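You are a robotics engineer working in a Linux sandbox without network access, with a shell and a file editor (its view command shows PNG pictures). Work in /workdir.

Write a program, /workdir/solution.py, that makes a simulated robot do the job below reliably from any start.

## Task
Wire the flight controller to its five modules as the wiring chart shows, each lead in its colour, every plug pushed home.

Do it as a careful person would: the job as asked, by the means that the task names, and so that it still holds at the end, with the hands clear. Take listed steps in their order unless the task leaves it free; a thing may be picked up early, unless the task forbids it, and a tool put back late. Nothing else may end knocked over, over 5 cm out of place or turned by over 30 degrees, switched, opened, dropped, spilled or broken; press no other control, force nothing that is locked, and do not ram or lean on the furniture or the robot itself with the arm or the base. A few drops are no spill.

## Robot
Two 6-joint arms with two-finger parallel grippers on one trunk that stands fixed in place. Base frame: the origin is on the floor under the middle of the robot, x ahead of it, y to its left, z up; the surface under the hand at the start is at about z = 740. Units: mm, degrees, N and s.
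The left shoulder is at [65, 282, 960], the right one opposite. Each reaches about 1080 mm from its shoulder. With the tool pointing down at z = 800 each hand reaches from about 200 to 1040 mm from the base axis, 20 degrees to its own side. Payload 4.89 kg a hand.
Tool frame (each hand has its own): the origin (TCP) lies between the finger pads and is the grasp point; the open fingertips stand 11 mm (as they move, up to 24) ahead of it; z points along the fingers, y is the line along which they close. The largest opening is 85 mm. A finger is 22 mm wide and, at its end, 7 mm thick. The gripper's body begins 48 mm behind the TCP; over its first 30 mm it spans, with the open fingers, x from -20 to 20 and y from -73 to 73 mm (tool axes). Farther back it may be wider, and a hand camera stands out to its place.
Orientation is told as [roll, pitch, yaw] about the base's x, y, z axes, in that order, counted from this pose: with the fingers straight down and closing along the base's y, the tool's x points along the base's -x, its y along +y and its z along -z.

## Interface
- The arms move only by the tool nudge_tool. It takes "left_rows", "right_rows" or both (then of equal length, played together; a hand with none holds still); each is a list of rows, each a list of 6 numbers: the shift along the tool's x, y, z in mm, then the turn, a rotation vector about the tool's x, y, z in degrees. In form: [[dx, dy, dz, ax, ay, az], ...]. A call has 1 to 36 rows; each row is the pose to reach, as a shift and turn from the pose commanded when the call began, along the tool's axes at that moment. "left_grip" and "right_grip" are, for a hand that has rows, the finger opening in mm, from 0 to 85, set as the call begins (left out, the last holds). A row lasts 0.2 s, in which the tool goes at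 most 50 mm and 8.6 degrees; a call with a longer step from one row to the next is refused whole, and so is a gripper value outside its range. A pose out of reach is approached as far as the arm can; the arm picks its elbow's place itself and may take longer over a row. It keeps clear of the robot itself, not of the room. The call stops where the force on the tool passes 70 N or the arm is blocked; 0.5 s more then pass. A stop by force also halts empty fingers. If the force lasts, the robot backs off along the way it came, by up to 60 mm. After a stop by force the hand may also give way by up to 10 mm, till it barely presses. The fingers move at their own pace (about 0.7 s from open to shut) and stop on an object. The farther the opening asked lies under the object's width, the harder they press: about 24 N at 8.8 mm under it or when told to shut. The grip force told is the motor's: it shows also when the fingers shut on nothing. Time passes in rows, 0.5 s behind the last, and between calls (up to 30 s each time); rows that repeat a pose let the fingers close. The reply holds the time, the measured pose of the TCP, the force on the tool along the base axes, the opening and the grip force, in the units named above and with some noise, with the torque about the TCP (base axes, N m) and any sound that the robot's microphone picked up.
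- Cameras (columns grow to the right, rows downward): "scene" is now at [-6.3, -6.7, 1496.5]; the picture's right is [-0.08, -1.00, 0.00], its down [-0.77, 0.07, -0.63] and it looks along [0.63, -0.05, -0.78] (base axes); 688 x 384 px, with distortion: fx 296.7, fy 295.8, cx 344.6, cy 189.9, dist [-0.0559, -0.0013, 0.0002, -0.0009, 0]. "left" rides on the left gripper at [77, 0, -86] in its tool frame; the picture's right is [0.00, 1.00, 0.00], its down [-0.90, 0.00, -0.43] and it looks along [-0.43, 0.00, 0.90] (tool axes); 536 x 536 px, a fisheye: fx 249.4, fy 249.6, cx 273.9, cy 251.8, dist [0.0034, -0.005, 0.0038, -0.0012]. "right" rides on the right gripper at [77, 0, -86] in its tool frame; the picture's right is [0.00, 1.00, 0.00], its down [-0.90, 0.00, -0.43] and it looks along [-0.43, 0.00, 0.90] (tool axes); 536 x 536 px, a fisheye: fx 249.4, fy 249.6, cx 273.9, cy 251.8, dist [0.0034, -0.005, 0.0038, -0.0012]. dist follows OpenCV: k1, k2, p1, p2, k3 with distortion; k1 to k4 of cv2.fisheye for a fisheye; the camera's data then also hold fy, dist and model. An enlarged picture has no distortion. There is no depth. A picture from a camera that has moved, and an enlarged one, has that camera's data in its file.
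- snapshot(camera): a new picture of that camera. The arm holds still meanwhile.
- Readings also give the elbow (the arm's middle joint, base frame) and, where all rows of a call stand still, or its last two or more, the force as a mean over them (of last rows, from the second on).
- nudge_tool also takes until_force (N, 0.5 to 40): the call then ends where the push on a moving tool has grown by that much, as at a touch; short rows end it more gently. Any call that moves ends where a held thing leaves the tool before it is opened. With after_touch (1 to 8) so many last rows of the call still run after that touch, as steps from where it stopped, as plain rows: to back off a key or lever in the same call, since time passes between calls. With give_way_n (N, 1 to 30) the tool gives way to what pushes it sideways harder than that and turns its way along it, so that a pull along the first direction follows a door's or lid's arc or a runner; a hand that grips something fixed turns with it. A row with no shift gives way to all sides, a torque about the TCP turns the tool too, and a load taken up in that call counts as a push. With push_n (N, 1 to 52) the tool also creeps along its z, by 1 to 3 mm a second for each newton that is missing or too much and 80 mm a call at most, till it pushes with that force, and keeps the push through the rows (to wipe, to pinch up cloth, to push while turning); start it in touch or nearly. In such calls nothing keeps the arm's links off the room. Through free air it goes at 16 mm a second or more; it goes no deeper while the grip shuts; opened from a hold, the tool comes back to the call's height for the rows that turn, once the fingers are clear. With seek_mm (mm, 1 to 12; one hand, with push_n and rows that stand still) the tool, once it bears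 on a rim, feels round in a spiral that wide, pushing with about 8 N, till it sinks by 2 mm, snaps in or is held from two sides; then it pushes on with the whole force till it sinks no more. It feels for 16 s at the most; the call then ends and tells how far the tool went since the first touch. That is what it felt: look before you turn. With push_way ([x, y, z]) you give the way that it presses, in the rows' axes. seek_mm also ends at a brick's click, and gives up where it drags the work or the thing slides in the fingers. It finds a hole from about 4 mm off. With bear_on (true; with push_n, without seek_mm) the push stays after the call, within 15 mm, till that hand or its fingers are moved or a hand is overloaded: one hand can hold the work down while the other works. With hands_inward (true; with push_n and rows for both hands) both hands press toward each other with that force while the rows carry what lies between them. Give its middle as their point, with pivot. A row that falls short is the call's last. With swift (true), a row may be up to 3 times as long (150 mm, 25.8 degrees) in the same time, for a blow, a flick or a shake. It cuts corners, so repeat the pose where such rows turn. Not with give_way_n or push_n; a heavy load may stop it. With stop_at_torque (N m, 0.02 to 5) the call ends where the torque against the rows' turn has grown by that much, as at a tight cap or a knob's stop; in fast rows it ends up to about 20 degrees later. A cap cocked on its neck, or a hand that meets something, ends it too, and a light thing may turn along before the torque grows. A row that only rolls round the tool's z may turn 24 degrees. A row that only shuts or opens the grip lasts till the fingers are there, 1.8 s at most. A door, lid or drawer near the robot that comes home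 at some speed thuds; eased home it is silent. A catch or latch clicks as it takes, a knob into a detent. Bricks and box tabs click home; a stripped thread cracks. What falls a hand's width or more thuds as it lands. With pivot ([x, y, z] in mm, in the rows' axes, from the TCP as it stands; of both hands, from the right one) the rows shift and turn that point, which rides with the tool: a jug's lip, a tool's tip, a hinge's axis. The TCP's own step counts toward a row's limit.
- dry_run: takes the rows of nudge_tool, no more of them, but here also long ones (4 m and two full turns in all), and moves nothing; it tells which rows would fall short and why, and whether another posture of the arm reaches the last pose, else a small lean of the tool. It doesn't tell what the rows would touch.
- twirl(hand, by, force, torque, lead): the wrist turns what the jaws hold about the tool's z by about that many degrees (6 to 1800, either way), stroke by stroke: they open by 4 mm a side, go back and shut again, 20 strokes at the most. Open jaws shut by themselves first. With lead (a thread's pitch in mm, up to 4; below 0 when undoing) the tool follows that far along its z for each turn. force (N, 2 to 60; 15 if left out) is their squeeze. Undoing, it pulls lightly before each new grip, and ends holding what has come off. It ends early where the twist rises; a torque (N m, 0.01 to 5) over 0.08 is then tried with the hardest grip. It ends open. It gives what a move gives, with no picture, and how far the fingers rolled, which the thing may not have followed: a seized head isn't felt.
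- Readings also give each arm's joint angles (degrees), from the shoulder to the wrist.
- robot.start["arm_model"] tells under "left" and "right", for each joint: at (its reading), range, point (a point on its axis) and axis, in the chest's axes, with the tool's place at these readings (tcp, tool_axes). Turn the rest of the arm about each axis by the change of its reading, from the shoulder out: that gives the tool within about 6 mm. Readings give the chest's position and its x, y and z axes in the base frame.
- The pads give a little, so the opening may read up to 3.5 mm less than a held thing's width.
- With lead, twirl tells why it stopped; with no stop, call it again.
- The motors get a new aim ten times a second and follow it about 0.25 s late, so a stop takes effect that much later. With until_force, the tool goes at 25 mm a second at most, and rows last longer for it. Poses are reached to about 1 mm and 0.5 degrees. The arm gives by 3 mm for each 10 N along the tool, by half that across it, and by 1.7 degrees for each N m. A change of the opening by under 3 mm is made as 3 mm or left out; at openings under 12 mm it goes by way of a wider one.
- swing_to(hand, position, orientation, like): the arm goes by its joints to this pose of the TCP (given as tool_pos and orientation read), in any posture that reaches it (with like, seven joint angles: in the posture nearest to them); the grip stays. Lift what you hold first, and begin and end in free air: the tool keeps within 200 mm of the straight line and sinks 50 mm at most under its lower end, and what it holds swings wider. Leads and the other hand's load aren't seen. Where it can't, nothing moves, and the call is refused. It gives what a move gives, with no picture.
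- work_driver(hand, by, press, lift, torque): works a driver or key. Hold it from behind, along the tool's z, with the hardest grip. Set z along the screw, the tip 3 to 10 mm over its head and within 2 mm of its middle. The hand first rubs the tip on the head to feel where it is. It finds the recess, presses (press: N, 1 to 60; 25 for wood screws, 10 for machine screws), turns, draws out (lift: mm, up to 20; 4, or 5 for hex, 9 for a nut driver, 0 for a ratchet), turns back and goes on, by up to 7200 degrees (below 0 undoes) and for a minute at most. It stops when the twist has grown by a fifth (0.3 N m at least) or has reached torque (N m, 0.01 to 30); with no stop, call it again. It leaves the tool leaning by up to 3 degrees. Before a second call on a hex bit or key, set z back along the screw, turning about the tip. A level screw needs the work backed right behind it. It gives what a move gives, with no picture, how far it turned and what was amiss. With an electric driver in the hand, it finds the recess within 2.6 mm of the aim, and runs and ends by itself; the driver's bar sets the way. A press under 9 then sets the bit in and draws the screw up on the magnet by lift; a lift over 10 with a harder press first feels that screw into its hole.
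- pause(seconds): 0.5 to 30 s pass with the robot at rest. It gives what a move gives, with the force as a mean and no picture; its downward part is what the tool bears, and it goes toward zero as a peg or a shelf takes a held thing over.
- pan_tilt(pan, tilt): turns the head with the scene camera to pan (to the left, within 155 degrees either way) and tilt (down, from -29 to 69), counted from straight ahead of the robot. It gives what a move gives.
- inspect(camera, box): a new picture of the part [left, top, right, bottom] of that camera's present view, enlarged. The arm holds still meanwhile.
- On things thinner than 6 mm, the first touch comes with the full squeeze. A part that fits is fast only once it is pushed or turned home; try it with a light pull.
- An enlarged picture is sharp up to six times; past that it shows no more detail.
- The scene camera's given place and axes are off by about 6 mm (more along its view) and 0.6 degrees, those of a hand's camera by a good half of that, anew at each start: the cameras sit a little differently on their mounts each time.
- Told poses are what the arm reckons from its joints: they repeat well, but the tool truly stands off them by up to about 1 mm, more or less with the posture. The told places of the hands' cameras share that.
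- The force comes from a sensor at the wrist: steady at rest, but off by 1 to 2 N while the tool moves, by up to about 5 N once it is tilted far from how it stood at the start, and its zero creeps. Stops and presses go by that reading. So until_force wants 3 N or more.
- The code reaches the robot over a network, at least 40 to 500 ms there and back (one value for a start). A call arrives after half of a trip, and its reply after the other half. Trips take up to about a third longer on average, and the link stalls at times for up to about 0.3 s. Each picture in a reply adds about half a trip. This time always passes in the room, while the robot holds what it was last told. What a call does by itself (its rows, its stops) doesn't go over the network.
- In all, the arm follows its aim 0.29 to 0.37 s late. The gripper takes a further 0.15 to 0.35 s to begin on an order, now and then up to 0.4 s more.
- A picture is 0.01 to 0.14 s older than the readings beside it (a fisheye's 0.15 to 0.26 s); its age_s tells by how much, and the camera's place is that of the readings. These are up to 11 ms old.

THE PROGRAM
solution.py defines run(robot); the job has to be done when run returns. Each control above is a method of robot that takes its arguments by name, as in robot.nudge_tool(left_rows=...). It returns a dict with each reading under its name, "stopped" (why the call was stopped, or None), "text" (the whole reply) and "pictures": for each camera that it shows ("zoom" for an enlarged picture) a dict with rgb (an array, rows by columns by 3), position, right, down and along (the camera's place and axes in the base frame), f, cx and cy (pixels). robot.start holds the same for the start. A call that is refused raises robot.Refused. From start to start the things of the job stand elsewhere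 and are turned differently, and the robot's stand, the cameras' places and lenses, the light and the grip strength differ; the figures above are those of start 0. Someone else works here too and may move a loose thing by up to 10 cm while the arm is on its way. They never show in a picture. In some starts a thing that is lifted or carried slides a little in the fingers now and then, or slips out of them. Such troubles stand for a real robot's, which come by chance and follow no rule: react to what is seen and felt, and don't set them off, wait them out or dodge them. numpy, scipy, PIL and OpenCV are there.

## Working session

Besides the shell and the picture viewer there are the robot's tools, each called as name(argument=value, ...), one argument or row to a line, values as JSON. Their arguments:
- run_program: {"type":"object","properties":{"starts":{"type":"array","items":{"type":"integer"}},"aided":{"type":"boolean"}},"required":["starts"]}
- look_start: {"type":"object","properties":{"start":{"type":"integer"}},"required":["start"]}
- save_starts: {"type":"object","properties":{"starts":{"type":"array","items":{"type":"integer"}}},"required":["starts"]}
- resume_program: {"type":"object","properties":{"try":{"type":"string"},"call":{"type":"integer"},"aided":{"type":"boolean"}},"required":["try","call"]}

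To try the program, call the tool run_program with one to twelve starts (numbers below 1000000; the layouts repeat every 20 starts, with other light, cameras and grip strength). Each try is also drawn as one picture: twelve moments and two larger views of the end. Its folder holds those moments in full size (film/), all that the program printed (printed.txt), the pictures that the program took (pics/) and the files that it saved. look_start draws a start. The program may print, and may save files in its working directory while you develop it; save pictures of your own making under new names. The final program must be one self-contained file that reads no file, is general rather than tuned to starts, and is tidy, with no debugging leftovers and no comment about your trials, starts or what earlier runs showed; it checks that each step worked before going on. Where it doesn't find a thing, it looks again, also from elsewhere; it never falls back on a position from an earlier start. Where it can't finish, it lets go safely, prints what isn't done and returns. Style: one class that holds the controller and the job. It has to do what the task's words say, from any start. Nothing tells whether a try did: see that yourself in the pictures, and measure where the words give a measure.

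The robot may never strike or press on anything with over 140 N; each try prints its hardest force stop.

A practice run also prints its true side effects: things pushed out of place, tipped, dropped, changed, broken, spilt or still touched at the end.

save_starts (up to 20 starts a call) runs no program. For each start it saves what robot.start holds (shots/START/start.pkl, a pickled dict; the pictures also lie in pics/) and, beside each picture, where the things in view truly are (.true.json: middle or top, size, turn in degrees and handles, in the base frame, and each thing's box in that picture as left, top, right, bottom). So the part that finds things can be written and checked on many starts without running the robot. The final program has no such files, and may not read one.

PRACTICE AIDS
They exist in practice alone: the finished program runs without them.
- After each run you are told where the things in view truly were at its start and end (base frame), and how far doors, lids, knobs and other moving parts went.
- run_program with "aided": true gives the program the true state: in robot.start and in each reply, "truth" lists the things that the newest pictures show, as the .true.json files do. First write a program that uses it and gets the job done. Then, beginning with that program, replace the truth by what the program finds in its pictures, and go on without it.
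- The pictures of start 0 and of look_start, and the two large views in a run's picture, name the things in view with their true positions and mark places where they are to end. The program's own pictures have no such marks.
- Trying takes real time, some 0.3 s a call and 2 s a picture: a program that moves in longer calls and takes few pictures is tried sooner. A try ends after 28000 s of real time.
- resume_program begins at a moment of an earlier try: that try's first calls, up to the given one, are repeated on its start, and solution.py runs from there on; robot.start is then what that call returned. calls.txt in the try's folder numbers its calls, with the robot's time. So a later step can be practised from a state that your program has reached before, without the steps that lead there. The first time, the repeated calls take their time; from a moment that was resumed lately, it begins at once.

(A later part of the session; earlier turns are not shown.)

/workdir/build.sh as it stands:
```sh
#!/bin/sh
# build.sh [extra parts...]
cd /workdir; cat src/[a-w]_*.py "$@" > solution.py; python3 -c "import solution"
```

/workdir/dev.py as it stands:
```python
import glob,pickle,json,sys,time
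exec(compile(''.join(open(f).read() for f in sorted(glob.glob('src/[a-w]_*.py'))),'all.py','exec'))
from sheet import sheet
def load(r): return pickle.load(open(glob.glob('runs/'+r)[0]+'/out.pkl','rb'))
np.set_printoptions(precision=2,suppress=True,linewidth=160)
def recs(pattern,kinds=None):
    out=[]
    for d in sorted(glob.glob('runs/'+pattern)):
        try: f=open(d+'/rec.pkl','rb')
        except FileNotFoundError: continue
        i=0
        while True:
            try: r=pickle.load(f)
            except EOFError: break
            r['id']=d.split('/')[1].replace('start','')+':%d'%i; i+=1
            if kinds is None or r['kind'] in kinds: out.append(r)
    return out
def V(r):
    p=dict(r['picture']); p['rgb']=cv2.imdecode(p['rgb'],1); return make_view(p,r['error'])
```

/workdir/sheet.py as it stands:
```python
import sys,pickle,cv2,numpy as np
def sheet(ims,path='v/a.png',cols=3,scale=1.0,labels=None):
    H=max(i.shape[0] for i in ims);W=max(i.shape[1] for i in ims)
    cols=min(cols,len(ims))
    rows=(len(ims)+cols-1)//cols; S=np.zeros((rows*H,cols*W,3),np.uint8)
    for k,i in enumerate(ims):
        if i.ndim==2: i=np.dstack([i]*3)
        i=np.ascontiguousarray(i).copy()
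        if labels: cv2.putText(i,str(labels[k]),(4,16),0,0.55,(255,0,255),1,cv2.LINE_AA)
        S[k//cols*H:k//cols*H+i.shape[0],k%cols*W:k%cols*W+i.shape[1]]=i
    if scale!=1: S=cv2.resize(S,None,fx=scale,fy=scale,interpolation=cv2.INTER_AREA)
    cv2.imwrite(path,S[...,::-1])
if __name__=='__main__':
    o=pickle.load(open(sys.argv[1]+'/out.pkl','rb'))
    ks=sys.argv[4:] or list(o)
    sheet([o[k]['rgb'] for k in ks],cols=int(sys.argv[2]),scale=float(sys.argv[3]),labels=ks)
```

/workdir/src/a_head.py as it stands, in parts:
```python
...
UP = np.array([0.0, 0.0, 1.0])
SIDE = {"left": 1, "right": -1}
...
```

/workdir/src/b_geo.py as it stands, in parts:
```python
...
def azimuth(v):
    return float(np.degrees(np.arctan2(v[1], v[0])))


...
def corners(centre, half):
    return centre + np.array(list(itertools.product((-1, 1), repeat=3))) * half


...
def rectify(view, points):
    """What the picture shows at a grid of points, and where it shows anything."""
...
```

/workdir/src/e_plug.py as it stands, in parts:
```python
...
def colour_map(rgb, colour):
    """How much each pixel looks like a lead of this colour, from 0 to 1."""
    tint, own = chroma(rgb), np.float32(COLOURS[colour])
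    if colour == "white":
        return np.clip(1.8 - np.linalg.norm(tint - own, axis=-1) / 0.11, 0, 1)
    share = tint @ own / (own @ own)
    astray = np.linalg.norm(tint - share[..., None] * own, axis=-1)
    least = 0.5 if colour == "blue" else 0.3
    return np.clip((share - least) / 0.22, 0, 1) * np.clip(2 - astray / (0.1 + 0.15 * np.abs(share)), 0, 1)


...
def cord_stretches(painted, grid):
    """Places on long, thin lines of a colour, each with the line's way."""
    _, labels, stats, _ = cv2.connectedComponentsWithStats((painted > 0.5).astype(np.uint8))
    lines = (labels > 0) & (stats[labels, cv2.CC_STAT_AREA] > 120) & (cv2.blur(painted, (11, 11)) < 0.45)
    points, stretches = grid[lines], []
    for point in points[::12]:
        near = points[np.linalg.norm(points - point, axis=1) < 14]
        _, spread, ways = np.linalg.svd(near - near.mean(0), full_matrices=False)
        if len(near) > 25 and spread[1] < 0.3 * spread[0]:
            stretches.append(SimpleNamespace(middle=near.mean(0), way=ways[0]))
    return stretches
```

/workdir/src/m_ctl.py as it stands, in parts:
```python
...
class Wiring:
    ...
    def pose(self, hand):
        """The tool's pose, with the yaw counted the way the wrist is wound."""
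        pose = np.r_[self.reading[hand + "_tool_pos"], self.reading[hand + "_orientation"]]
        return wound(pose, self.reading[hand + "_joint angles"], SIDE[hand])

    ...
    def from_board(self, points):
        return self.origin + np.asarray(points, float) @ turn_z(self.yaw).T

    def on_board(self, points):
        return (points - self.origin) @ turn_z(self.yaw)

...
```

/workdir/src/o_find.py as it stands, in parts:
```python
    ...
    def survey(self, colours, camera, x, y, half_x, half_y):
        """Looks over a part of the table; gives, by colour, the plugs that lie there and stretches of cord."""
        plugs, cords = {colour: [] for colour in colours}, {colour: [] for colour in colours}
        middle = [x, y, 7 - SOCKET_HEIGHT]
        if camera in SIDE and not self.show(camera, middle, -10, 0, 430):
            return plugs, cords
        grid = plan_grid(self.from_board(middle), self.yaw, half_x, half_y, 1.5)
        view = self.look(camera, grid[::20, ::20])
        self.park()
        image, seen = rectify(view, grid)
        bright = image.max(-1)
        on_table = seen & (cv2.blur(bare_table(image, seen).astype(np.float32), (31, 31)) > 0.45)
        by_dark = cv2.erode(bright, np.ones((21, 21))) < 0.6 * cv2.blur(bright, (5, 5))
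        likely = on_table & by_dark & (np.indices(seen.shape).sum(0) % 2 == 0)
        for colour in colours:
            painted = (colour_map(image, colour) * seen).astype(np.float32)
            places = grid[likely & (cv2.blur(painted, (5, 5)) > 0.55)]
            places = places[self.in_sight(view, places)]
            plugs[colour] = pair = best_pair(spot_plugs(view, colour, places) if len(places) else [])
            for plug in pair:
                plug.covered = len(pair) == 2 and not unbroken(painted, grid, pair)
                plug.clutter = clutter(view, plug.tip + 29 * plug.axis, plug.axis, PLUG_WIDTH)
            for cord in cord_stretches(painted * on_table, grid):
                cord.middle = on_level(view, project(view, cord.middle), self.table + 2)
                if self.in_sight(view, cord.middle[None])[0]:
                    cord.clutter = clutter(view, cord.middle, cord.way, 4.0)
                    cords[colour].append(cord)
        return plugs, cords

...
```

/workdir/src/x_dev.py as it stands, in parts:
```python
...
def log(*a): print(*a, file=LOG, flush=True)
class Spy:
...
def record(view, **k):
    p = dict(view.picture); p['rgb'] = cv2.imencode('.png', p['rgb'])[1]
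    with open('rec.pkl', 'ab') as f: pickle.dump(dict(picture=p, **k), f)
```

View /workdir/v/a.png

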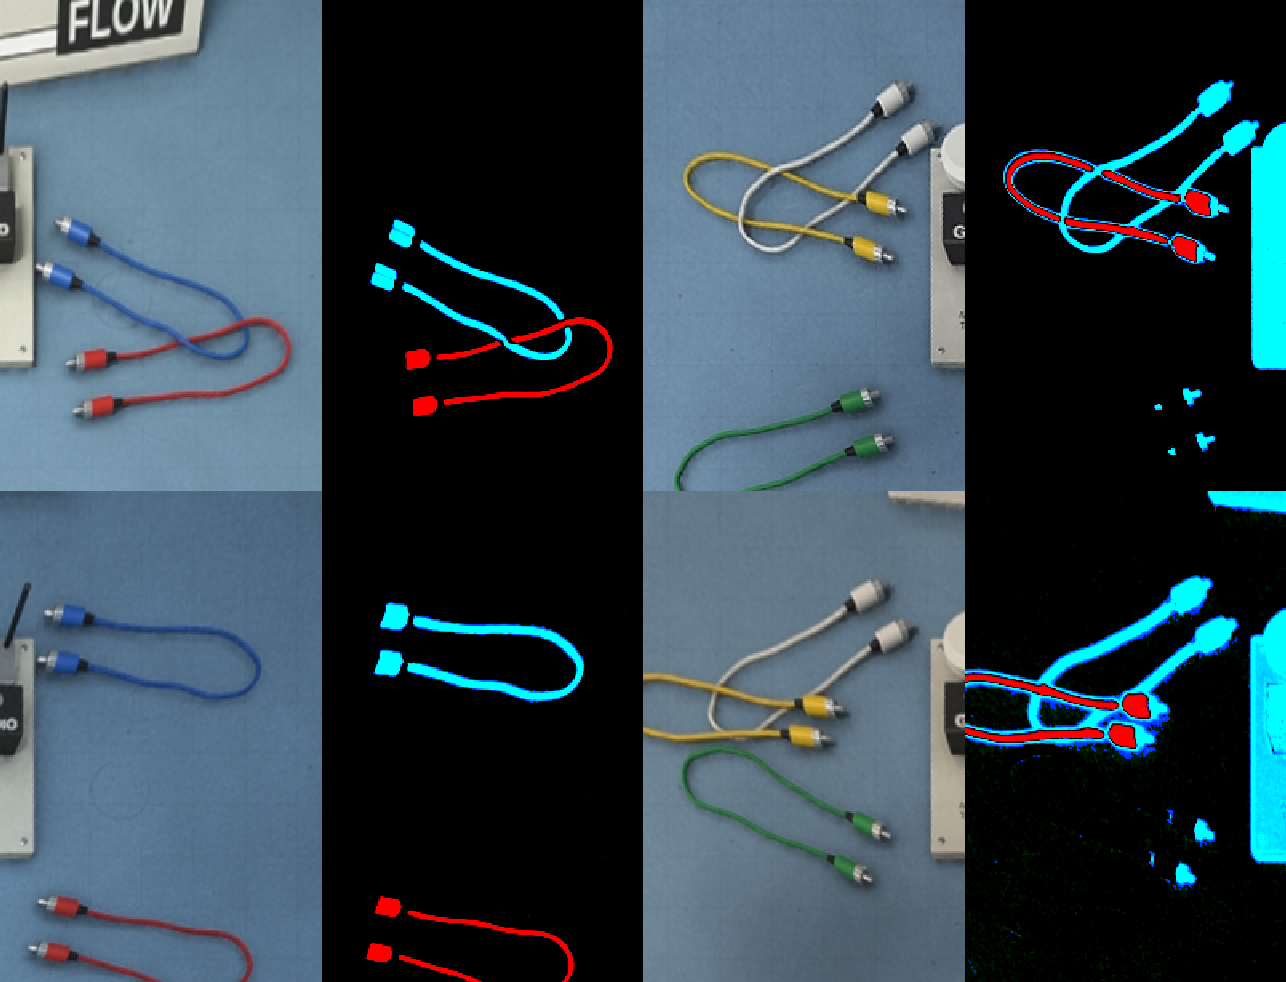

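```bash
cd /workdir && python3 - <<'E'
s=open('src/e_plug.py').read()
s=s.replace("    lines = (labels > 0) & (stats[labels, cv2.CC_STAT_AREA] > 120) & (cv2.blur(painted, (11, 11)) < 0.45)\n    points, stretches = grid[lines], []","    points, stretches = grid[(labels > 0) & (stats[labels, cv2.CC_STAT_AREA] > 150)], []")
s=s.replace("spread[1] < 0.3 * spread[0]","spread[1] < 0.33 * spread[0]").replace("points[::12]","points[::20]")
open('src/e_plug.py','w').write(s)
s=open('src/o_find.py').read()
s=s.replace('''            places = grid[likely''','''            if colour == "white":
                painted *= image.mean(-1) > 1.12 * cv2.medianBlur(image.mean(-1).astype(np.uint8), 51)
            places = grid[likely''')
open('src/o_find.py','w').write(s)
E
python3 t15.py
cat > src/y_dev.py <<'E'

class Dev(Wiring):
    def look(self, camera, points):
        self.view = super().look(camera, points); return self.view
    def rec(self, **k):
        record(self.view, origin=self.origin, yaw=self.yaw, t=self.robot.t, **k)
    def locate(self, camera, guess, kind, colour=None):
        p = super().locate(camera, guess, kind, colour)
        self.rec(camera=camera, error=self.error[camera], guess=guess, kind=kind, colour=colour or self.lead, fit=p, pose=self.pose(camera) if camera in SIDE else None)
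        log('   look', kind, camera, colour or self.lead, p and ('col %.2f out %.2f' % (p.colour, p.outline), 'off', p.tip - guess.tip, 'turn %.1f' % np.degrees(np.arccos(min(1, p.axis @ guess.axis)))))
        return p
    def survey(self, colours, camera, *a):
        P, C = super().survey(colours, camera, *a)
        self.rec(camera=camera, error=self.error[camera], kind='survey', plugs=P, args=a)
        log('   survey', camera, a[:2], [(c, self.on_board(p.tip)[:2].round(), round(azimuth(p.axis)), 'c' * p.covered, round(p.clutter, 2)) for c in P for p in P[c]])
        return P, C
    def step(self):
        log('STEP', self.lead, list(self.held), sorted(self.seated))
        try: return super().step()
        except (RuntimeError, self.robot.Refused) as e:
            log('!!!', repr(e))
            try:
                self.look('scene', self.from_board(corners(np.array([0, 0, 150]), [250, 400, 190])))
                self.rec(camera='scene', error=self.error['scene'], kind='trouble', what=str(e))
            finally: raise
    def finish(self):
        super().finish()
        self.look('scene', self.from_board(corners(np.array([30, 0, 50]), [120, 250, 90])))
        self.rec(kind='final', camera='scene', error=self.error['scene']); print(round(self.robot.t))
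def run(robot):
    Dev(Spy(robot)).run()
E
./build.sh src/x_dev.py src/y_dev.py
```

```text
start17 10s  r2:r55,6/51 b2:r55,27/54 w2:l55,81/54 y1:l55,99/36 g2:l55,85/53
start2 7s  r2:r55,4/33 b2:r55,26/52 w2:l55,46/37 y2:l55,65/39 g2:l55,84/43
start0 7s  r2:r55,4/41 b2:r55,27/49 w2:l55,47/41 y2:l55,66/34 g2:l55,85/50
start12 7s  r2:r55,8/44 b2:r55,27/54 w2:l55,48/38 y2:l55,102/27 g2:l55,86/49
start18 7s  r2:r55,5/40 b2:r55,24/43 w2:l55,48/55 y2:l55,66/27 g2:l55,84/42
start4 7s  r2:r55,4/38 b2:r55,26/53 w2:l55,55/45 y1:l55,77/26 g2:l55,84/49
start21 7s  r2:r55,6/42 b2c:r55,57/44 w2:l55,48/45 y2:l55,66/39 g2:l55,84/48
start23 6s  r2c:r55,36/32 b2c:r55,57/47 w2:l55,48/49 y2:l55,67/33 g2:l55,85/48
start25 7s  r2:r55,5/40 b2:r55,27/46 w2:l35,60/47 y2:l55,72/48 g2:l55,85/52
start27 7s  r2:r55,5/40 b2:r55,26/46 w2:l55,48/42 y2:l55,69/39 g2:l55,86/45
start28 7s  r2:r55,5/42 b2:r55,26/52 w2c:l55,77/22 y2c:l55,96/35 g2:l55,84/46
start31 5s  r2:r55,4/34 b2:r55,26/51 w1:l55,48/28 y2:l55,66/29 g2:l55,84/45
start33 5s  r2:r55,5/34 b2:r55,27/55 w2c:l55,78/27 y2:l55,67/38 g2:l55,85/48
start34 7s  r2:r55,5/37 b2:r55,27/42 w2c:l55,78/26 y2:l55,79/40 g2:l55,85/44
```

run_program(
  starts=[41,43,45,48,49,56],
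)

```text
start 41: the program ran to its end; ended at 823 s after 304 calls; force stops 0; side effects: none; picture: runs/015_start41/film.png
truly, at the start (base frame, mm): red lead middle [633.0, -351.0, 744.0]; red plug middle [648.0, -236.0, 746.0], turned -15.0 degrees; red plug middle [681.0, -256.0, 747.0], turned -20.0 degrees; yellow lead middle [746.0, 395.0, 743.0]; yellow plug middle [705.0, 291.0, 746.0], turned -10.0 degrees; yellow plug middle [748.0, 283.0, 746.0], turned -10.0 degrees; green lead middle [505.0, 330.0, 743.0]; green plug middle [526.0, 220.0, 746.0], turned 22.0 degrees; green plug middle [567.0, 237.0, 746.0], turned 22.0 degrees; blue lead middle [707.0, -315.0, 743.0]; blue plug middle [748.0, -211.0, 746.0], turned -32.0 degrees; blue plug middle [785.0, -235.0, 746.0], turned -34.0 degrees; white lead middle [916.0, 378.0, 743.0]; white plug middle [889.0, 270.0, 746.0], turned -3.0 degrees; white plug middle [932.0, 268.0, 746.0], turned -3.0 degrees; wiring chart middle [977.0, -49.0, 873.0], turned -103.0 degrees
truly, at the end (base frame, mm): red lead middle [726.0, 109.0, 817.0]; red plug middle [724.0, 50.0, 787.0], turned 63.0 degrees; red plug middle [646.0, 122.0, 787.0], turned 175.0 degrees; yellow lead middle [717.0, 139.0, 826.0]; yellow plug middle [724.0, 194.0, 787.0], turned 163.0 degrees; yellow plug middle [646.0, 86.0, 787.0], turned 73.0 degrees; green lead middle [693.0, 5.0, 858.0]; green plug middle [646.0, 50.0, 787.0], turned -157.0 degrees; green plug middle [724.0, -94.0, 787.0], turned 59.0 degrees; blue lead middle [728.0, 34.0, 832.0]; blue plug middle [646.0, 14.0, 787.0], turned 23.0 degrees; blue plug middle [724.0, 122.0, 787.0], turned 165.0 degrees; white lead middle [718.0, 28.0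, 842.0]; white plug middle [646.0, -22.0, 787.0], turned -157.0 degrees; white plug middle [724.0, -22.0, 787.0], turned 60.0 degrees
white lead in work: the plug has turned in the fingers
All five leads are plugged in.
813

start 43: the program ran to its end; ended at 679 s after 296 calls; force stops 0; side effects: none; picture: runs/015_start43/film.png
truly, at the start (base frame, mm): red lead middle [658.0, -253.0, 744.0]; red plug middle [614.0, -149.0, 746.0], turned 12.0 degrees; red plug middle [658.0, -142.0, 746.0], turned 9.0 degrees; yellow lead middle [807.0, 429.0, 743.0]; yellow plug middle [766.0, 325.0, 746.0], turned -10.0 degrees; yellow plug middle [809.0, 317.0, 746.0], turned -10.0 degrees; green lead middle [684.0, 433.0, 743.0]; green plug middle [634.0, 333.0, 746.0], turned -15.0 degrees; green plug middle [677.0, 321.0, 746.0], turned -15.0 degrees; blue lead middle [712.0, -221.0, 744.0]; blue plug middle [738.0, -113.0, 746.0], turned -23.0 degrees; blue plug middle [779.0, -130.0, 746.0], turned -26.0 degrees; white lead middle [937.0, 397.0, 743.0]; white plug middle [933.0, 285.0, 746.0], turned 9.0 degrees; white plug middle [977.0, 292.0, 746.0], turned 9.0 degrees; wiring chart middle [1007.0, -20.0, 873.0], turned -80.0 degrees
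truly, at the end (base frame, mm): red lead middle [780.0, 145.0, 828.0]; red plug middle [774.0, 100.0, 787.0], turned 52.0 degrees; red plug middle [696.0, 172.0, 787.0], turned 177.0 degrees; yellow lead middle [766.0, 192.0, 822.0]; yellow plug middle [774.0, 244.0, 787.0], turned 174.0 degrees; yellow plug middle [696.0, 136.0, 787.0], turned 84.0 degrees; green lead middle [754.0, 41.0, 848.0]; green plug middle [695.0, 100.0, 788.0], turned -146.0 degrees; green plug middle [774.0, -44.0, 787.0], turned 60.0 degrees; blue lead middle [611.0, 55.0, 745.0]; blue plug middle [684.0, -112.0, 748.0], turned -170.0 degrees; blue plug middle [492.0, 186.0, 747.0], turned 21.0 degrees; white lead middle [764.0, 5.0, 883.0]; white plug middle [774.0, 28.0, 787.0], turned 69.0 degrees; white plug middle [696.0, 28.0, 787.0], turned -157.0 degrees
blue lead in work: a move fell short
blue lead in work: a move fell short
blue lead in work: a move fell short
blue lead in work: a move fell short
blue lead in work: a move fell short
blue lead in work: a move fell short
blue lead in work: a move fell short
blue lead in work: a move fell short
blue lead in work: a move fell short
white lead in work: a plug slipped out of the fingers
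Not wired: blue
675

start 45: the program ran to its end; ended at 765 s after 323 calls; force stops 0; side effects: none; picture: runs/015_start45/film.png
truly, at the start (base frame, mm): red lead middle [583.0, -304.0, 743.0]; red plug middle [597.0, -193.0, 746.0], turned -19.0 degrees; red plug middle [639.0, -207.0, 746.0], turned -19.0 degrees; yellow lead middle [764.0, 420.0, 743.0]; yellow plug middle [765.0, 308.0, 746.0], turned 12.0 degrees; yellow plug middle [808.0, 317.0, 746.0], turned 12.0 degrees; green lead middle [565.0, 353.0, 743.0]; green plug middle [570.0, 241.0, 746.0], turned 14.0 degrees; green plug middle [612.0, 252.0, 746.0], turned 14.0 degrees; blue lead middle [791.0, -283.0, 743.0]; blue plug middle [732.0, -188.0, 746.0], turned 21.0 degrees; blue plug middle [773.0, -172.0, 746.0], turned 21.0 degrees; white lead middle [965.0, 375.0, 743.0]; white plug middle [915.0, 275.0, 746.0], turned -15.0 degrees; white plug middle [957.0, 263.0, 746.0], turned -15.0 degrees
truly, at the end (base frame, mm): red lead middle [776.0, 110.0, 816.0]; red plug middle [774.0, 50.0, 787.0], turned 62.0 degrees; red plug middle [696.0, 122.0, 787.0], turned 176.0 degrees; yellow lead middle [773.0, 115.0, 863.0]; yellow plug middle [696.0, 86.0, 787.0], turned 78.0 degrees; yellow plug middle [774.0, 194.0, 787.0], turned 173.0 degrees; green lead middle [738.0, 2.0, 862.0]; green plug middle [696.0, 50.0, 787.0], turned -157.0 degrees; green plug middle [774.0, -94.0, 787.0], turned 60.0 degrees; blue lead middle [777.0, 33.0, 827.0]; blue plug middle [696.0, 14.0, 787.0], turned 22.0 degrees; blue plug middle [774.0, 122.0, 787.0], turned 165.0 degrees; white lead middle [764.0, 28.0, 850.0]; white plug middle [696.0, -22.0, 787.0], turned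 -156.0 degrees; white plug middle [774.0, -22.0, 787.0], turned 71.0 degrees
yellow lead in work: a plug slipped out of the fingers
All five leads are plugged in.
759

start 48: the program ran to its end; ended at 820 s after 340 calls; force stops 0; side effects: none; picture: runs/015_start48/film.png
truly, at the start (base frame, mm): red lead middle [577.0, -205.0, 743.0]; red plug middle [542.0, -99.0, 746.0], turned 7.0 degrees; red plug middle [586.0, -94.0, 746.0], turned 7.0 degrees; yellow lead middle [765.0, 445.0, 744.0]; yellow plug middle [711.0, 346.0, 747.0], turned -24.0 degrees; yellow plug middle [754.0, 334.0, 747.0], turned -18.0 degrees; green lead middle [518.0, 458.0, 743.0]; green plug middle [529.0, 347.0, 746.0], turned 17.0 degrees; green plug middle [571.0, 360.0, 746.0], turned 17.0 degrees; blue lead middle [697.0, -250.0, 743.0]; blue plug middle [710.0, -139.0, 746.0], turned -18.0 degrees; blue plug middle [752.0, -152.0, 746.0], turned -18.0 degrees; white lead middle [772.0, 403.0, 744.0]; white plug middle [818.0, 302.0, 746.0], turned 36.0 degrees; white plug middle [854.0, 325.0, 746.0], turned 38.0 degrees
truly, at the end (base frame, mm): red lead middle [726.0, 138.0, 805.0]; red plug middle [724.0, 100.0, 787.0], turned 63.0 degrees; red plug middle [646.0, 172.0, 787.0], turned 160.0 degrees; yellow lead middle [724.0, 191.0, 831.0]; yellow plug middle [646.0, 136.0, 787.0], turned -127.0 degrees; yellow plug middle [724.0, 244.0, 787.0], turned -19.0 degrees; green lead middle [692.0, 42.0, 853.0]; green plug middle [646.0, 100.0, 787.0], turned -166.0 degrees; green plug middle [724.0, -44.0, 787.0], turned 76.0 degrees; blue lead middle [728.0, 81.0, 836.0]; blue plug middle [646.0, 64.0, 787.0], turned 22.0 degrees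; blue plug middle [724.0, 172.0, 787.0], turned 165.0 degrees; white lead middle [707.0, 28.0, 891.0]; white plug middle [724.0, 28.0, 787.0], turned 73.0 degrees; white plug middle [646.0, 28.0, 787.0], turned -146.0 degrees
yellow lead in work: the fingers came down on something
yellow lead in work: the fingers came down on something
All five leads are plugged in.
814

start 49: the program ran to its end; ended at 760 s after 312 calls; force stops 0; side effects: none; picture: runs/015_start49/film.png
truly, at the start (base frame, mm): red lead middle [556.0, -214.0, 743.0]; red plug middle [533.0, -105.0, 746.0], turned 0.0 degrees; red plug middle [577.0, -104.0, 746.0], turned 0.0 degrees; yellow lead middle [788.0, 486.0, 743.0]; yellow plug middle [727.0, 392.0, 746.0], turned -22.0 degrees; yellow plug middle [767.0, 376.0, 746.0], turned -22.0 degrees; green lead middle [579.0, 393.0, 743.0]; green plug middle [540.0, 288.0, 746.0], turned -9.0 degrees; green plug middle [584.0, 281.0, 746.0], turned -9.0 degrees; blue lead middle [727.0, -249.0, 743.0]; blue plug middle [770.0, -146.0, 746.0], turned -34.0 degrees; blue plug middle [807.0, -171.0, 746.0], turned -34.0 degrees; white lead middle [880.0, 460.0, 743.0]; white plug middle [855.0, 351.0, 746.0], turned -2.0 degrees; white plug middle [899.0, 350.0, 746.0], turned -2.0 degrees; wiring chart middle [994.0, 86.0, 873.0], turned -89.0 degrees
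truly, at the end (base frame, mm): red lead middle [726.0, 144.0, 826.0]; red plug middle [724.0, 100.0, 787.0], turned 63.0 degrees; red plug middle [646.0, 172.0, 787.0], turned 175.0 degrees; yellow lead middle [720.0, 188.0, 828.0]; yellow plug middle [724.0, 244.0, 787.0], turned 163.0 degrees; yellow plug middle [646.0, 136.0, 787.0], turned 69.0 degrees; green lead middle [693.0, 44.0, 863.0]; green plug middle [645.0, 100.0, 787.0], turned -157.0 degrees; green plug middle [724.0, -44.0, 787.0], turned 59.0 degrees; blue lead middle [723.0, 83.0, 842.0]; blue plug middle [646.0, 64.0, 787.0], turned 23.0 degrees; blue plug middle [724.0, 172.0, 787.0], turned 152.0 degrees; white lead middle [708.0, 33.0, 891.0]; white plug middle [724.0, 28.0, 787.0], turned 66.0 degrees; white plug middle [646.0, 28.0, 787.0], turned -146.0 degrees
white lead in work: a plug slipped out of the fingers
All five leads are plugged in.
753

start 56: the program ran to its end; ended at 744 s after 302 calls; force stops 0; side effects: none; picture: runs/015_start56/film.png
truly, at the start (base frame, mm): red lead middle [476.0, -304.0, 743.0]; red plug middle [483.0, -193.0, 746.0], turned -15.0 degrees; red plug middle [526.0, -204.0, 746.0], turned -15.0 degrees; yellow lead middle [715.0, 452.0, 743.0]; yellow plug middle [687.0, 344.0, 746.0], turned -3.0 degrees; yellow plug middle [731.0, 341.0, 746.0], turned -3.0 degrees; green lead middle [505.0, 401.0, 743.0]; green plug middle [510.0, 289.0, 746.0], turned 13.0 degrees; green plug middle [552.0, 299.0, 746.0], turned 13.0 degrees; blue lead middle [714.0, -289.0, 743.0]; blue plug middle [684.0, -182.0, 746.0], turned 4.0 degrees; blue plug middle [728.0, -178.0, 746.0], turned 4.0 degrees; white lead middle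 [782.0, 331.0, 743.0]; white plug middle [806.0, 220.0, 746.0], turned 27.0 degrees; white plug middle [845.0, 240.0, 746.0], turned 27.0 degrees
truly, at the end (base frame, mm): red lead middle [675.0, 108.0, 816.0]; red plug middle [674.0, 50.0, 787.0], turned 62.0 degrees; red plug middle [596.0, 122.0, 787.0], turned 176.0 degrees; yellow lead middle [671.0, 131.0, 827.0]; yellow plug middle [673.0, 195.0, 787.0], turned 164.0 degrees; yellow plug middle [596.0, 86.0, 787.0], turned 55.0 degrees; green lead middle [641.0, -6.0, 855.0]; green plug middle [596.0, 50.0, 787.0], turned -157.0 degrees; green plug middle [674.0, -94.0, 787.0], turned 59.0 degrees; blue lead middle [675.0, 33.0, 841.0]; blue plug middle [596.0, 14.0, 787.0], turned 23.0 degrees; blue plug middle [673.0, 123.0, 790.0], turned 163.0 degrees; white lead middle [654.0, -25.0, 892.0]; white plug middle [674.0, -22.0, 787.0], turned 72.0 degrees; white plug middle [596.0, -22.0, 787.0], turned -157.0 degrees
All five leads are plugged in.
737
```

```bash
cd /workdir; grep -n -m1 -B22 -A8 '!!!' runs/015_start43/log.txt | cut -c1-220; echo; grep -h 'look seated' runs/015_start56/log.txt runs/015_start43/log.txt | cut -c1-150
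```

```text
65- 165.5 push_home<plug_in r 2 [759.8  91.3 810.1] [  0.1 -36.   29.9] F [-0.8  0.9 16.8] gap 12.8 
66- 166.6 push_home<plug_in r 2 [759.7  91.5 806.2] [  0.  -36.   29.9] F [-0.5  0.9 16.1] gap 12.8 ['heard: snap']
67- 167.9 push_home<plug_in r 3 [759.9  91.5 806.2] [  0.1 -35.8  29.9] F [0.9 1.8 9.4] gap 12.8 
68- 170.1 let_go<plug_in r 3 [759.8  91.4 806.2] [  0.1 -35.9  29.9] F [ 1.3 -0.1  2.3] gap 21.6 
69- 173.0 let_go<plug_in r 11 [735.   76.6 843.7] [ -0.1 -35.3  30. ] F [ 1.6 -0.1  1.6] gap 22.1 
70- 178.2 let_go<plug_in r 22 [714.1  64.1 943.5] [ -0.1 -35.3  30. ] F [0.9 0.2 1.4] gap 22.1 
71-STEP red [] [0, 7]
72- 183.7 park<step r 24 [ 449.2 -449.7 1059.2] [0.2 0.  0. ] F [-0.1  0.7  0.5] gap 21.6 
73-   survey scene (45, 260) [('white', array([243., 164.]), 101, '', 0.0), ('white', array([287., 171.]), 102, '', 0.0), ('yellow', array([ 68., 203.]), 81, '', 0.0), ('yellow', array([111., 196.]), 81, '', 0.0), ('gree
74-   survey scene (45, -260) [('blue', array([  93., -195.]), -159, '', 0.31), ('blue', array([ 104., -237.]), -177, '', 0.0), ('white', array([ 265., -256.]), -171, '', 0.03)]
75- 198.1 pick_up<fetch_lead l 26 [690.3  -9.8 958. ] [  -0.2   42.7 -137.7] F [0.8 1.4 1.7] gap 26.5 
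76- 203.9 pick_up<fetch_lead l 25 [ 758.4 -139.6  833.6] [   0.    54.9 -176.4] F [0.3 2.1 0.6] gap 26.5 
77-   look lying left blue ('col 1.00 out 0.23', 'off', array([0.9, 0.6, 0.1]), 'turn 1.2')
78- 206.2 descend<pick_up l 5 [ 759.7 -140.1  781.1] [  -0.1   54.8 -175.6] F [-0.3  2.   0.7] gap 26.5 
79- 208.1 descend<pick_up l 6 [ 759.8 -140.2  763.5] [  -0.1   54.8 -175.6] F [-0.4  2.3  0.8] gap 26.5 
80- 209.8 close_on<pick_up l 3 [ 759.8 -140.2  763.5] [  -0.1   54.8 -175.6] F [-0.5  2.1  1.2] gap 12.8 
81- 211.8 pick_up<fetch_lead l 6 [ 759.8 -140.2  823.9] [  -0.1   54.8 -175.6] F [ 0.   2.1 -0.2] gap 12.8 
82-   look held left blue ('col 0.94 out 0.23', 'off', array([-0.2, -0.3,  0.1]), 'turn 0.0')
83-STEP blue ['left'] [0, 7]
84- 218.3 carry_to_front<take_free_end l 26 [ 762.5 -140.8  882.9] [   0.3   54.9 -155.1] F [0.2 1.9 0.1] gap 12.8 
85- 220.7 carry_to_front<take_free_end l 26 [ 766.4 -140.   917.8] [   0.6   54.9 -128.8] F [0.1 1.1 0.9] gap 12.8 ['left hand out of reach, approached as far as the arm can: ro']
86- 221.7 carry_to_front<take_free_end l 26 [ 765.3 -139.   918.4] [   0.6   54.9 -128.4] F [1.  1.3 1.8] gap 12.8 ['left hand out of reach, approached as far as the arm can: ro']
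87:!!! RuntimeError('a move fell short')
88-STEP blue ['left'] [0, 7]
89- 224.6 carry_to_front<take_free_end l 33 [ 764.6 -137.7  928.4] [   0.5   54.9 -128.3] F [0.1 1.2 0.9] gap 12.8 ['left hand out of reach, approached as far as the arm can: ro']
90- 225.5 carry_to_front<take_free_end l 33 [ 764.5 -136.5  928.1] [   0.6   54.9 -127.9] F [0.5 1.  1.1] gap 12.8 ['left hand out of reach, approached as far as the arm can: ro']
91-!!! RuntimeError('a move fell short')
92-STEP blue ['left'] [0, 7]
93- 228.4 carry_to_front<take_free_end l 33 [ 763.  -135.1  938.2] [   1.    54.9 -127.3] F [0.4 1.1 1.1] gap 12.8 ['left hand out of reach, approached as far as the arm can: ro']
94- 229.3 carry_to_front<take_free_end l 33 [ 761.9 -134.8  938.1] [   1.3   54.9 -126.8] F [0.7 0.8 1.4] gap 12.8 ['left hand out of reach, approached as far as the arm can: ro']
95-!!! RuntimeError('a move fell short')

   look seated scene red ('col 1.00 out 0.26', 'off', array([ 0.6, -0. ,  0.2]), 'turn 1.6')
   look seated scene red ('col 0.98 out 0.22', 'off', array([ 0.5, -1. , -0. ]), 'turn 1.2')
   look seated scene blue ('col 0.50 out 0.21', 'off', array([0.6, 0.3, 1.3]), 'turn 3.0')
   look seated scene blue ('col 1.00 out 0.28', 'off', array([ 0.5,  0.2, -0. ]), 'turn 1.3')
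   look seated scene yellow ('col 1.00 out 0.31', 'off', array([ 0.8,  0.3, -0.5]), 'turn 2.1')
   look seated scene yellow ('col 1.00 out 0.31', 'off', array([ 0.5,  0.6, -0.4]), 'turn 1.8')
   look seated scene white ('col 0.88 out 0.28', 'off', array([ 0.3,  0.9, -0.1]), 'turn 2.0')
   look seated scene white ('col 0.84 out 0.35', 'off', array([ 0.5,  0. , -0.5]), 'turn 1.2')
   look seated scene green ('col 1.00 out 0.31', 'off', array([ 0.5,  0. , -0.3]), 'turn 1.2')
   look seated scene green ('col 1.00 out 0.25', 'off', array([ 1. ,  0.4, -0.2]), 'turn 2.6')
   look seated scene red ('col 1.00 out 0.25', 'off', array([ 0.5,  0.4, -0.1]), 'turn 1.5')
   look seated scene red ('col 1.00 out 0.27', 'off', array([0.1, 0.4, 0.3]), 'turn 0.7')
   look seated scene white ('col 0.81 out 0.28', 'off', array([0.3, 0.1, 0.3]), 'turn 0.9')
   look seated scene white ('col 0.69 out 0.33', 'off', array([ 0.6,  0.1, -0.5]), 'turn 1.4')
   look seated scene yellow ('col 1.00 out 0.28', 'off', array([0.1, 0.2, 0.1]), 'turn 0.4')
   look seated scene yellow ('col 1.00 out 0.29', 'off', array([ 0.7,  0.3, -0. ]), 'turn 1.9')
   look seated scene green ('col 1.00 out 0.31', 'off', array([0.4, 0.1, 0.2]), 'turn 1.1')
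   look seated scene green ('col 1.00 out 0.24', 'off', array([ 1.4,  0.4, -1. ]), 'turn 3.4')
```

```bash
cd /workdir && cat > tr.py <<'E'
exec(open('dev.py').read())
R=[r for p in sys.argv[1].split(',') for r in recs(p,sys.argv[2].split(','))]
if len(sys.argv)>3: R=eval('R['+sys.argv[3]+']') if ':' in sys.argv[3] else [R[int(i)] for i in sys.argv[3].split(',')]
sheet([V(r).rgb for r in R],cols=2 if R[0]['camera']=='scene' else 3,labels=[r['id']+' t%d '%r['t']+r.get('what',r['kind'])[:40] for r in R],scale=float(sys.argv[4]) if len(sys.argv)>4 else 1)
E
python3 tr.py 015_start43,015_start48,015_start56 trouble,final 0,9,10,11,12,14
```

```text
(no output)
```

View /workdir/v/a.png

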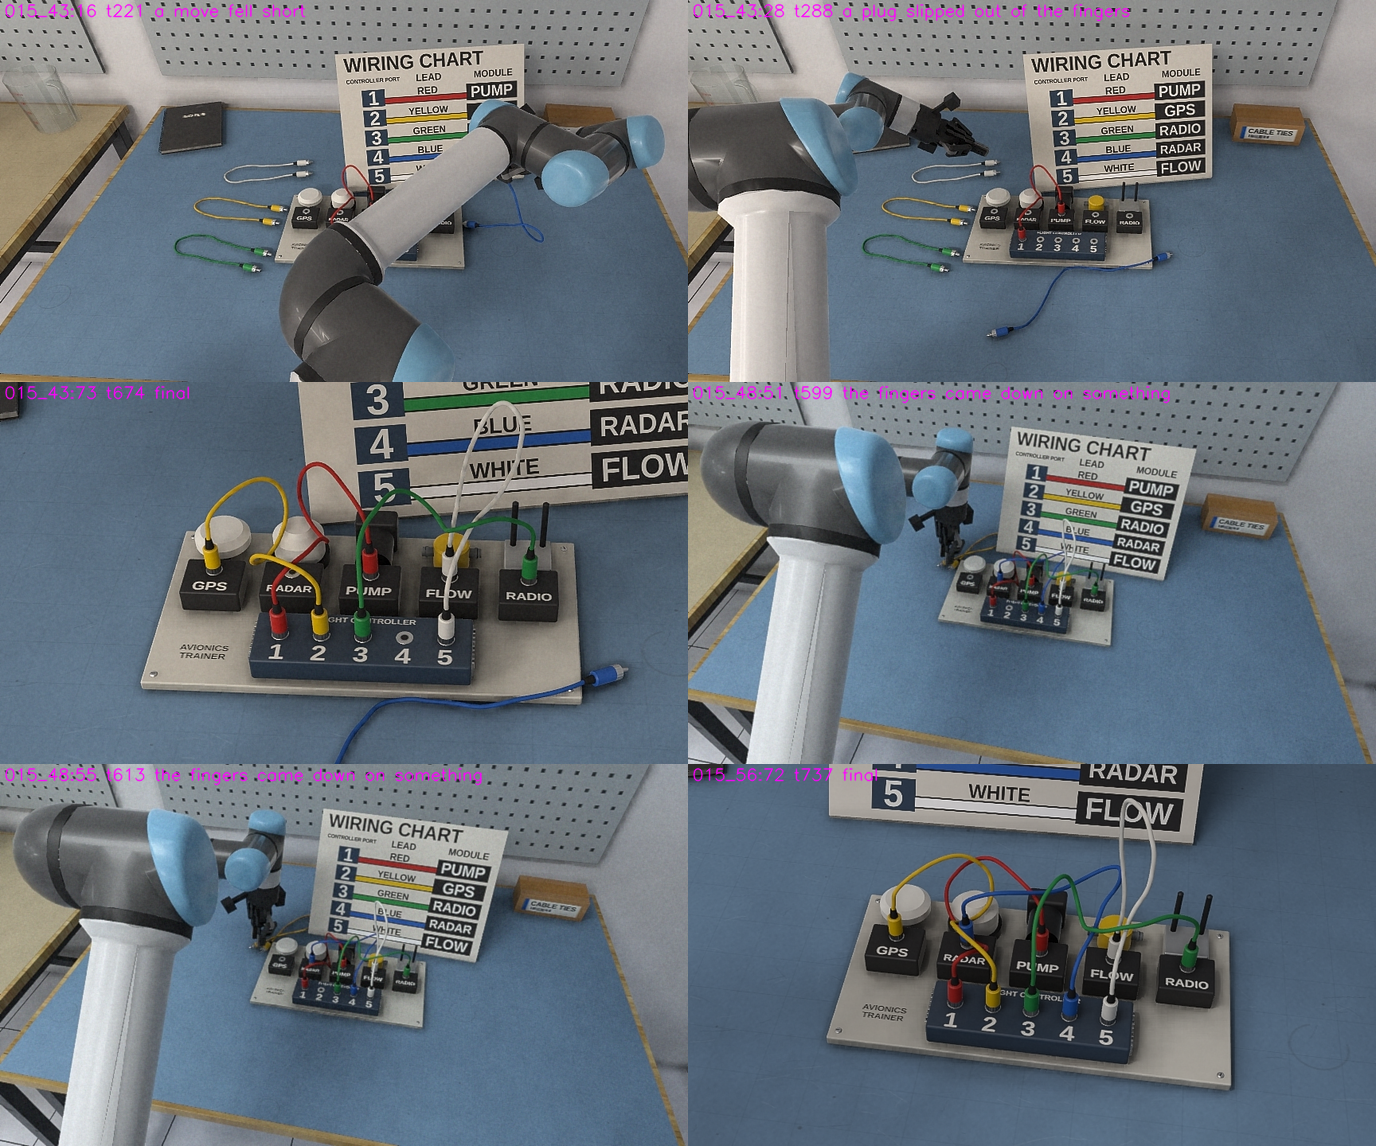

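```bash
cd /workdir && grep -n 'STEP\|pop\|force' runs/015_start56/log.txt | cut -c1-100 | sed -n 5,12p; awk '/STEP blue \[.right.\] \[0, 3, 7\]|STEP blue \[.left.\] \[0, 3, 7\]/{f=1} f{print; n++} n>16{exit}' runs/015_start56/log.txt | cut -c1-170; echo; grep -m1 -B8 '!!!' runs/015_start48/log.txt | cut -c1-200; python3 -c "
import pickle;s=pickle.load(open('shots/0/start.pkl','rb'));print(s['arm_model']['left']['range'],s['arm_model']['right']['range'])"
```

```text
75:STEP red [] [0, 7]
86:STEP blue ['right'] [0, 7]
105:STEP blue ['right', 'left'] [0, 7]
122:STEP blue ['right'] [0, 6, 7]
137:STEP blue [] [0, 3, 6, 7]
148:STEP yellow ['left'] [0, 3, 6, 7]
167:STEP yellow ['left', 'right'] [0, 3, 6, 7]
182:STEP yellow ['left'] [0, 1, 3, 6, 7]

STEP green [] [0, 2, 3, 4, 6, 7, 8, 9]
 590.1 park<step l 16 [ 449.5  449.7 1060.6] [-0.1 -0.1  0.2] F [-0.1  0.4  0.3] gap 21.7 
   survey scene (45, 260) [('yellow', array([131., 245.]), -52, '', 0.34)]
   survey scene (45, -260) []
 595.5 pick_up<fetch_lead l 18 [794.9 321.6 835.4] [  0.    9.8 -51.6] F [-0.3 -0.3  0.3] gap 25.5 
   look lying left yellow ('col 0.94 out 0.21', 'off', array([-1.2, -1.3, -1. ]), 'turn 1.9')
 597.9 descend<pick_up l 5 [794.4 320.6 784. ] [ -0.1   9.9 -50.4] F [-0.2  0.3  0.9] gap 25.5 
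 599.5 descend<pick_up l 6 [794.4 320.8 778.5] [ -0.2   9.9 -50.5] F [-0.5 -0.3  1.7] gap 25.5 ['stopped in row 4 (left hand): the force on the tool changed ']
!!! RuntimeError('the fingers came down on something')
[[-170.0, 170.0], [-95.0, 112.0], [0.0, 0.0], [2.0, 164.0], [-66.0, 273.0], [-170.0, 170.0], [-175.0, 175.0]] [[-170.0, 170.0], [-95.0, 112.0], [0.0, 0.0], [2.0, 164.0], [-66.0, 273.0], [-170.0, 170.0], [-175.0, 175.0]]
```

```bash
cd /workdir && cat > t17.py <<'E'
exec(open('dev.py').read())
ims=[];L=[]
for r in recs('015_start56',['survey'])[4::2]+recs('015_start56',['seated'])[2:3]:
    v=V(r); c=r['origin']+[78,72,20]; u=np.mgrid[40:-40:-.2,35:-35:-.2]
    ims.append(rectify(v,c+u[0][...,None]*UP+u[1][...,None]*[0,1,0])[0].astype(np.uint8)); L.append('t%d'%r['t'])
for r in recs('015_start48',['lying'])[-3:]:
    ims.append(cv2.resize(V(r).rgb,(400,400))); L.append('48 t%d'%r['t'])
sheet(ims,cols=4,labels=L,scale=.8)
E
python3 t17.py
```

```text
(no output)
```

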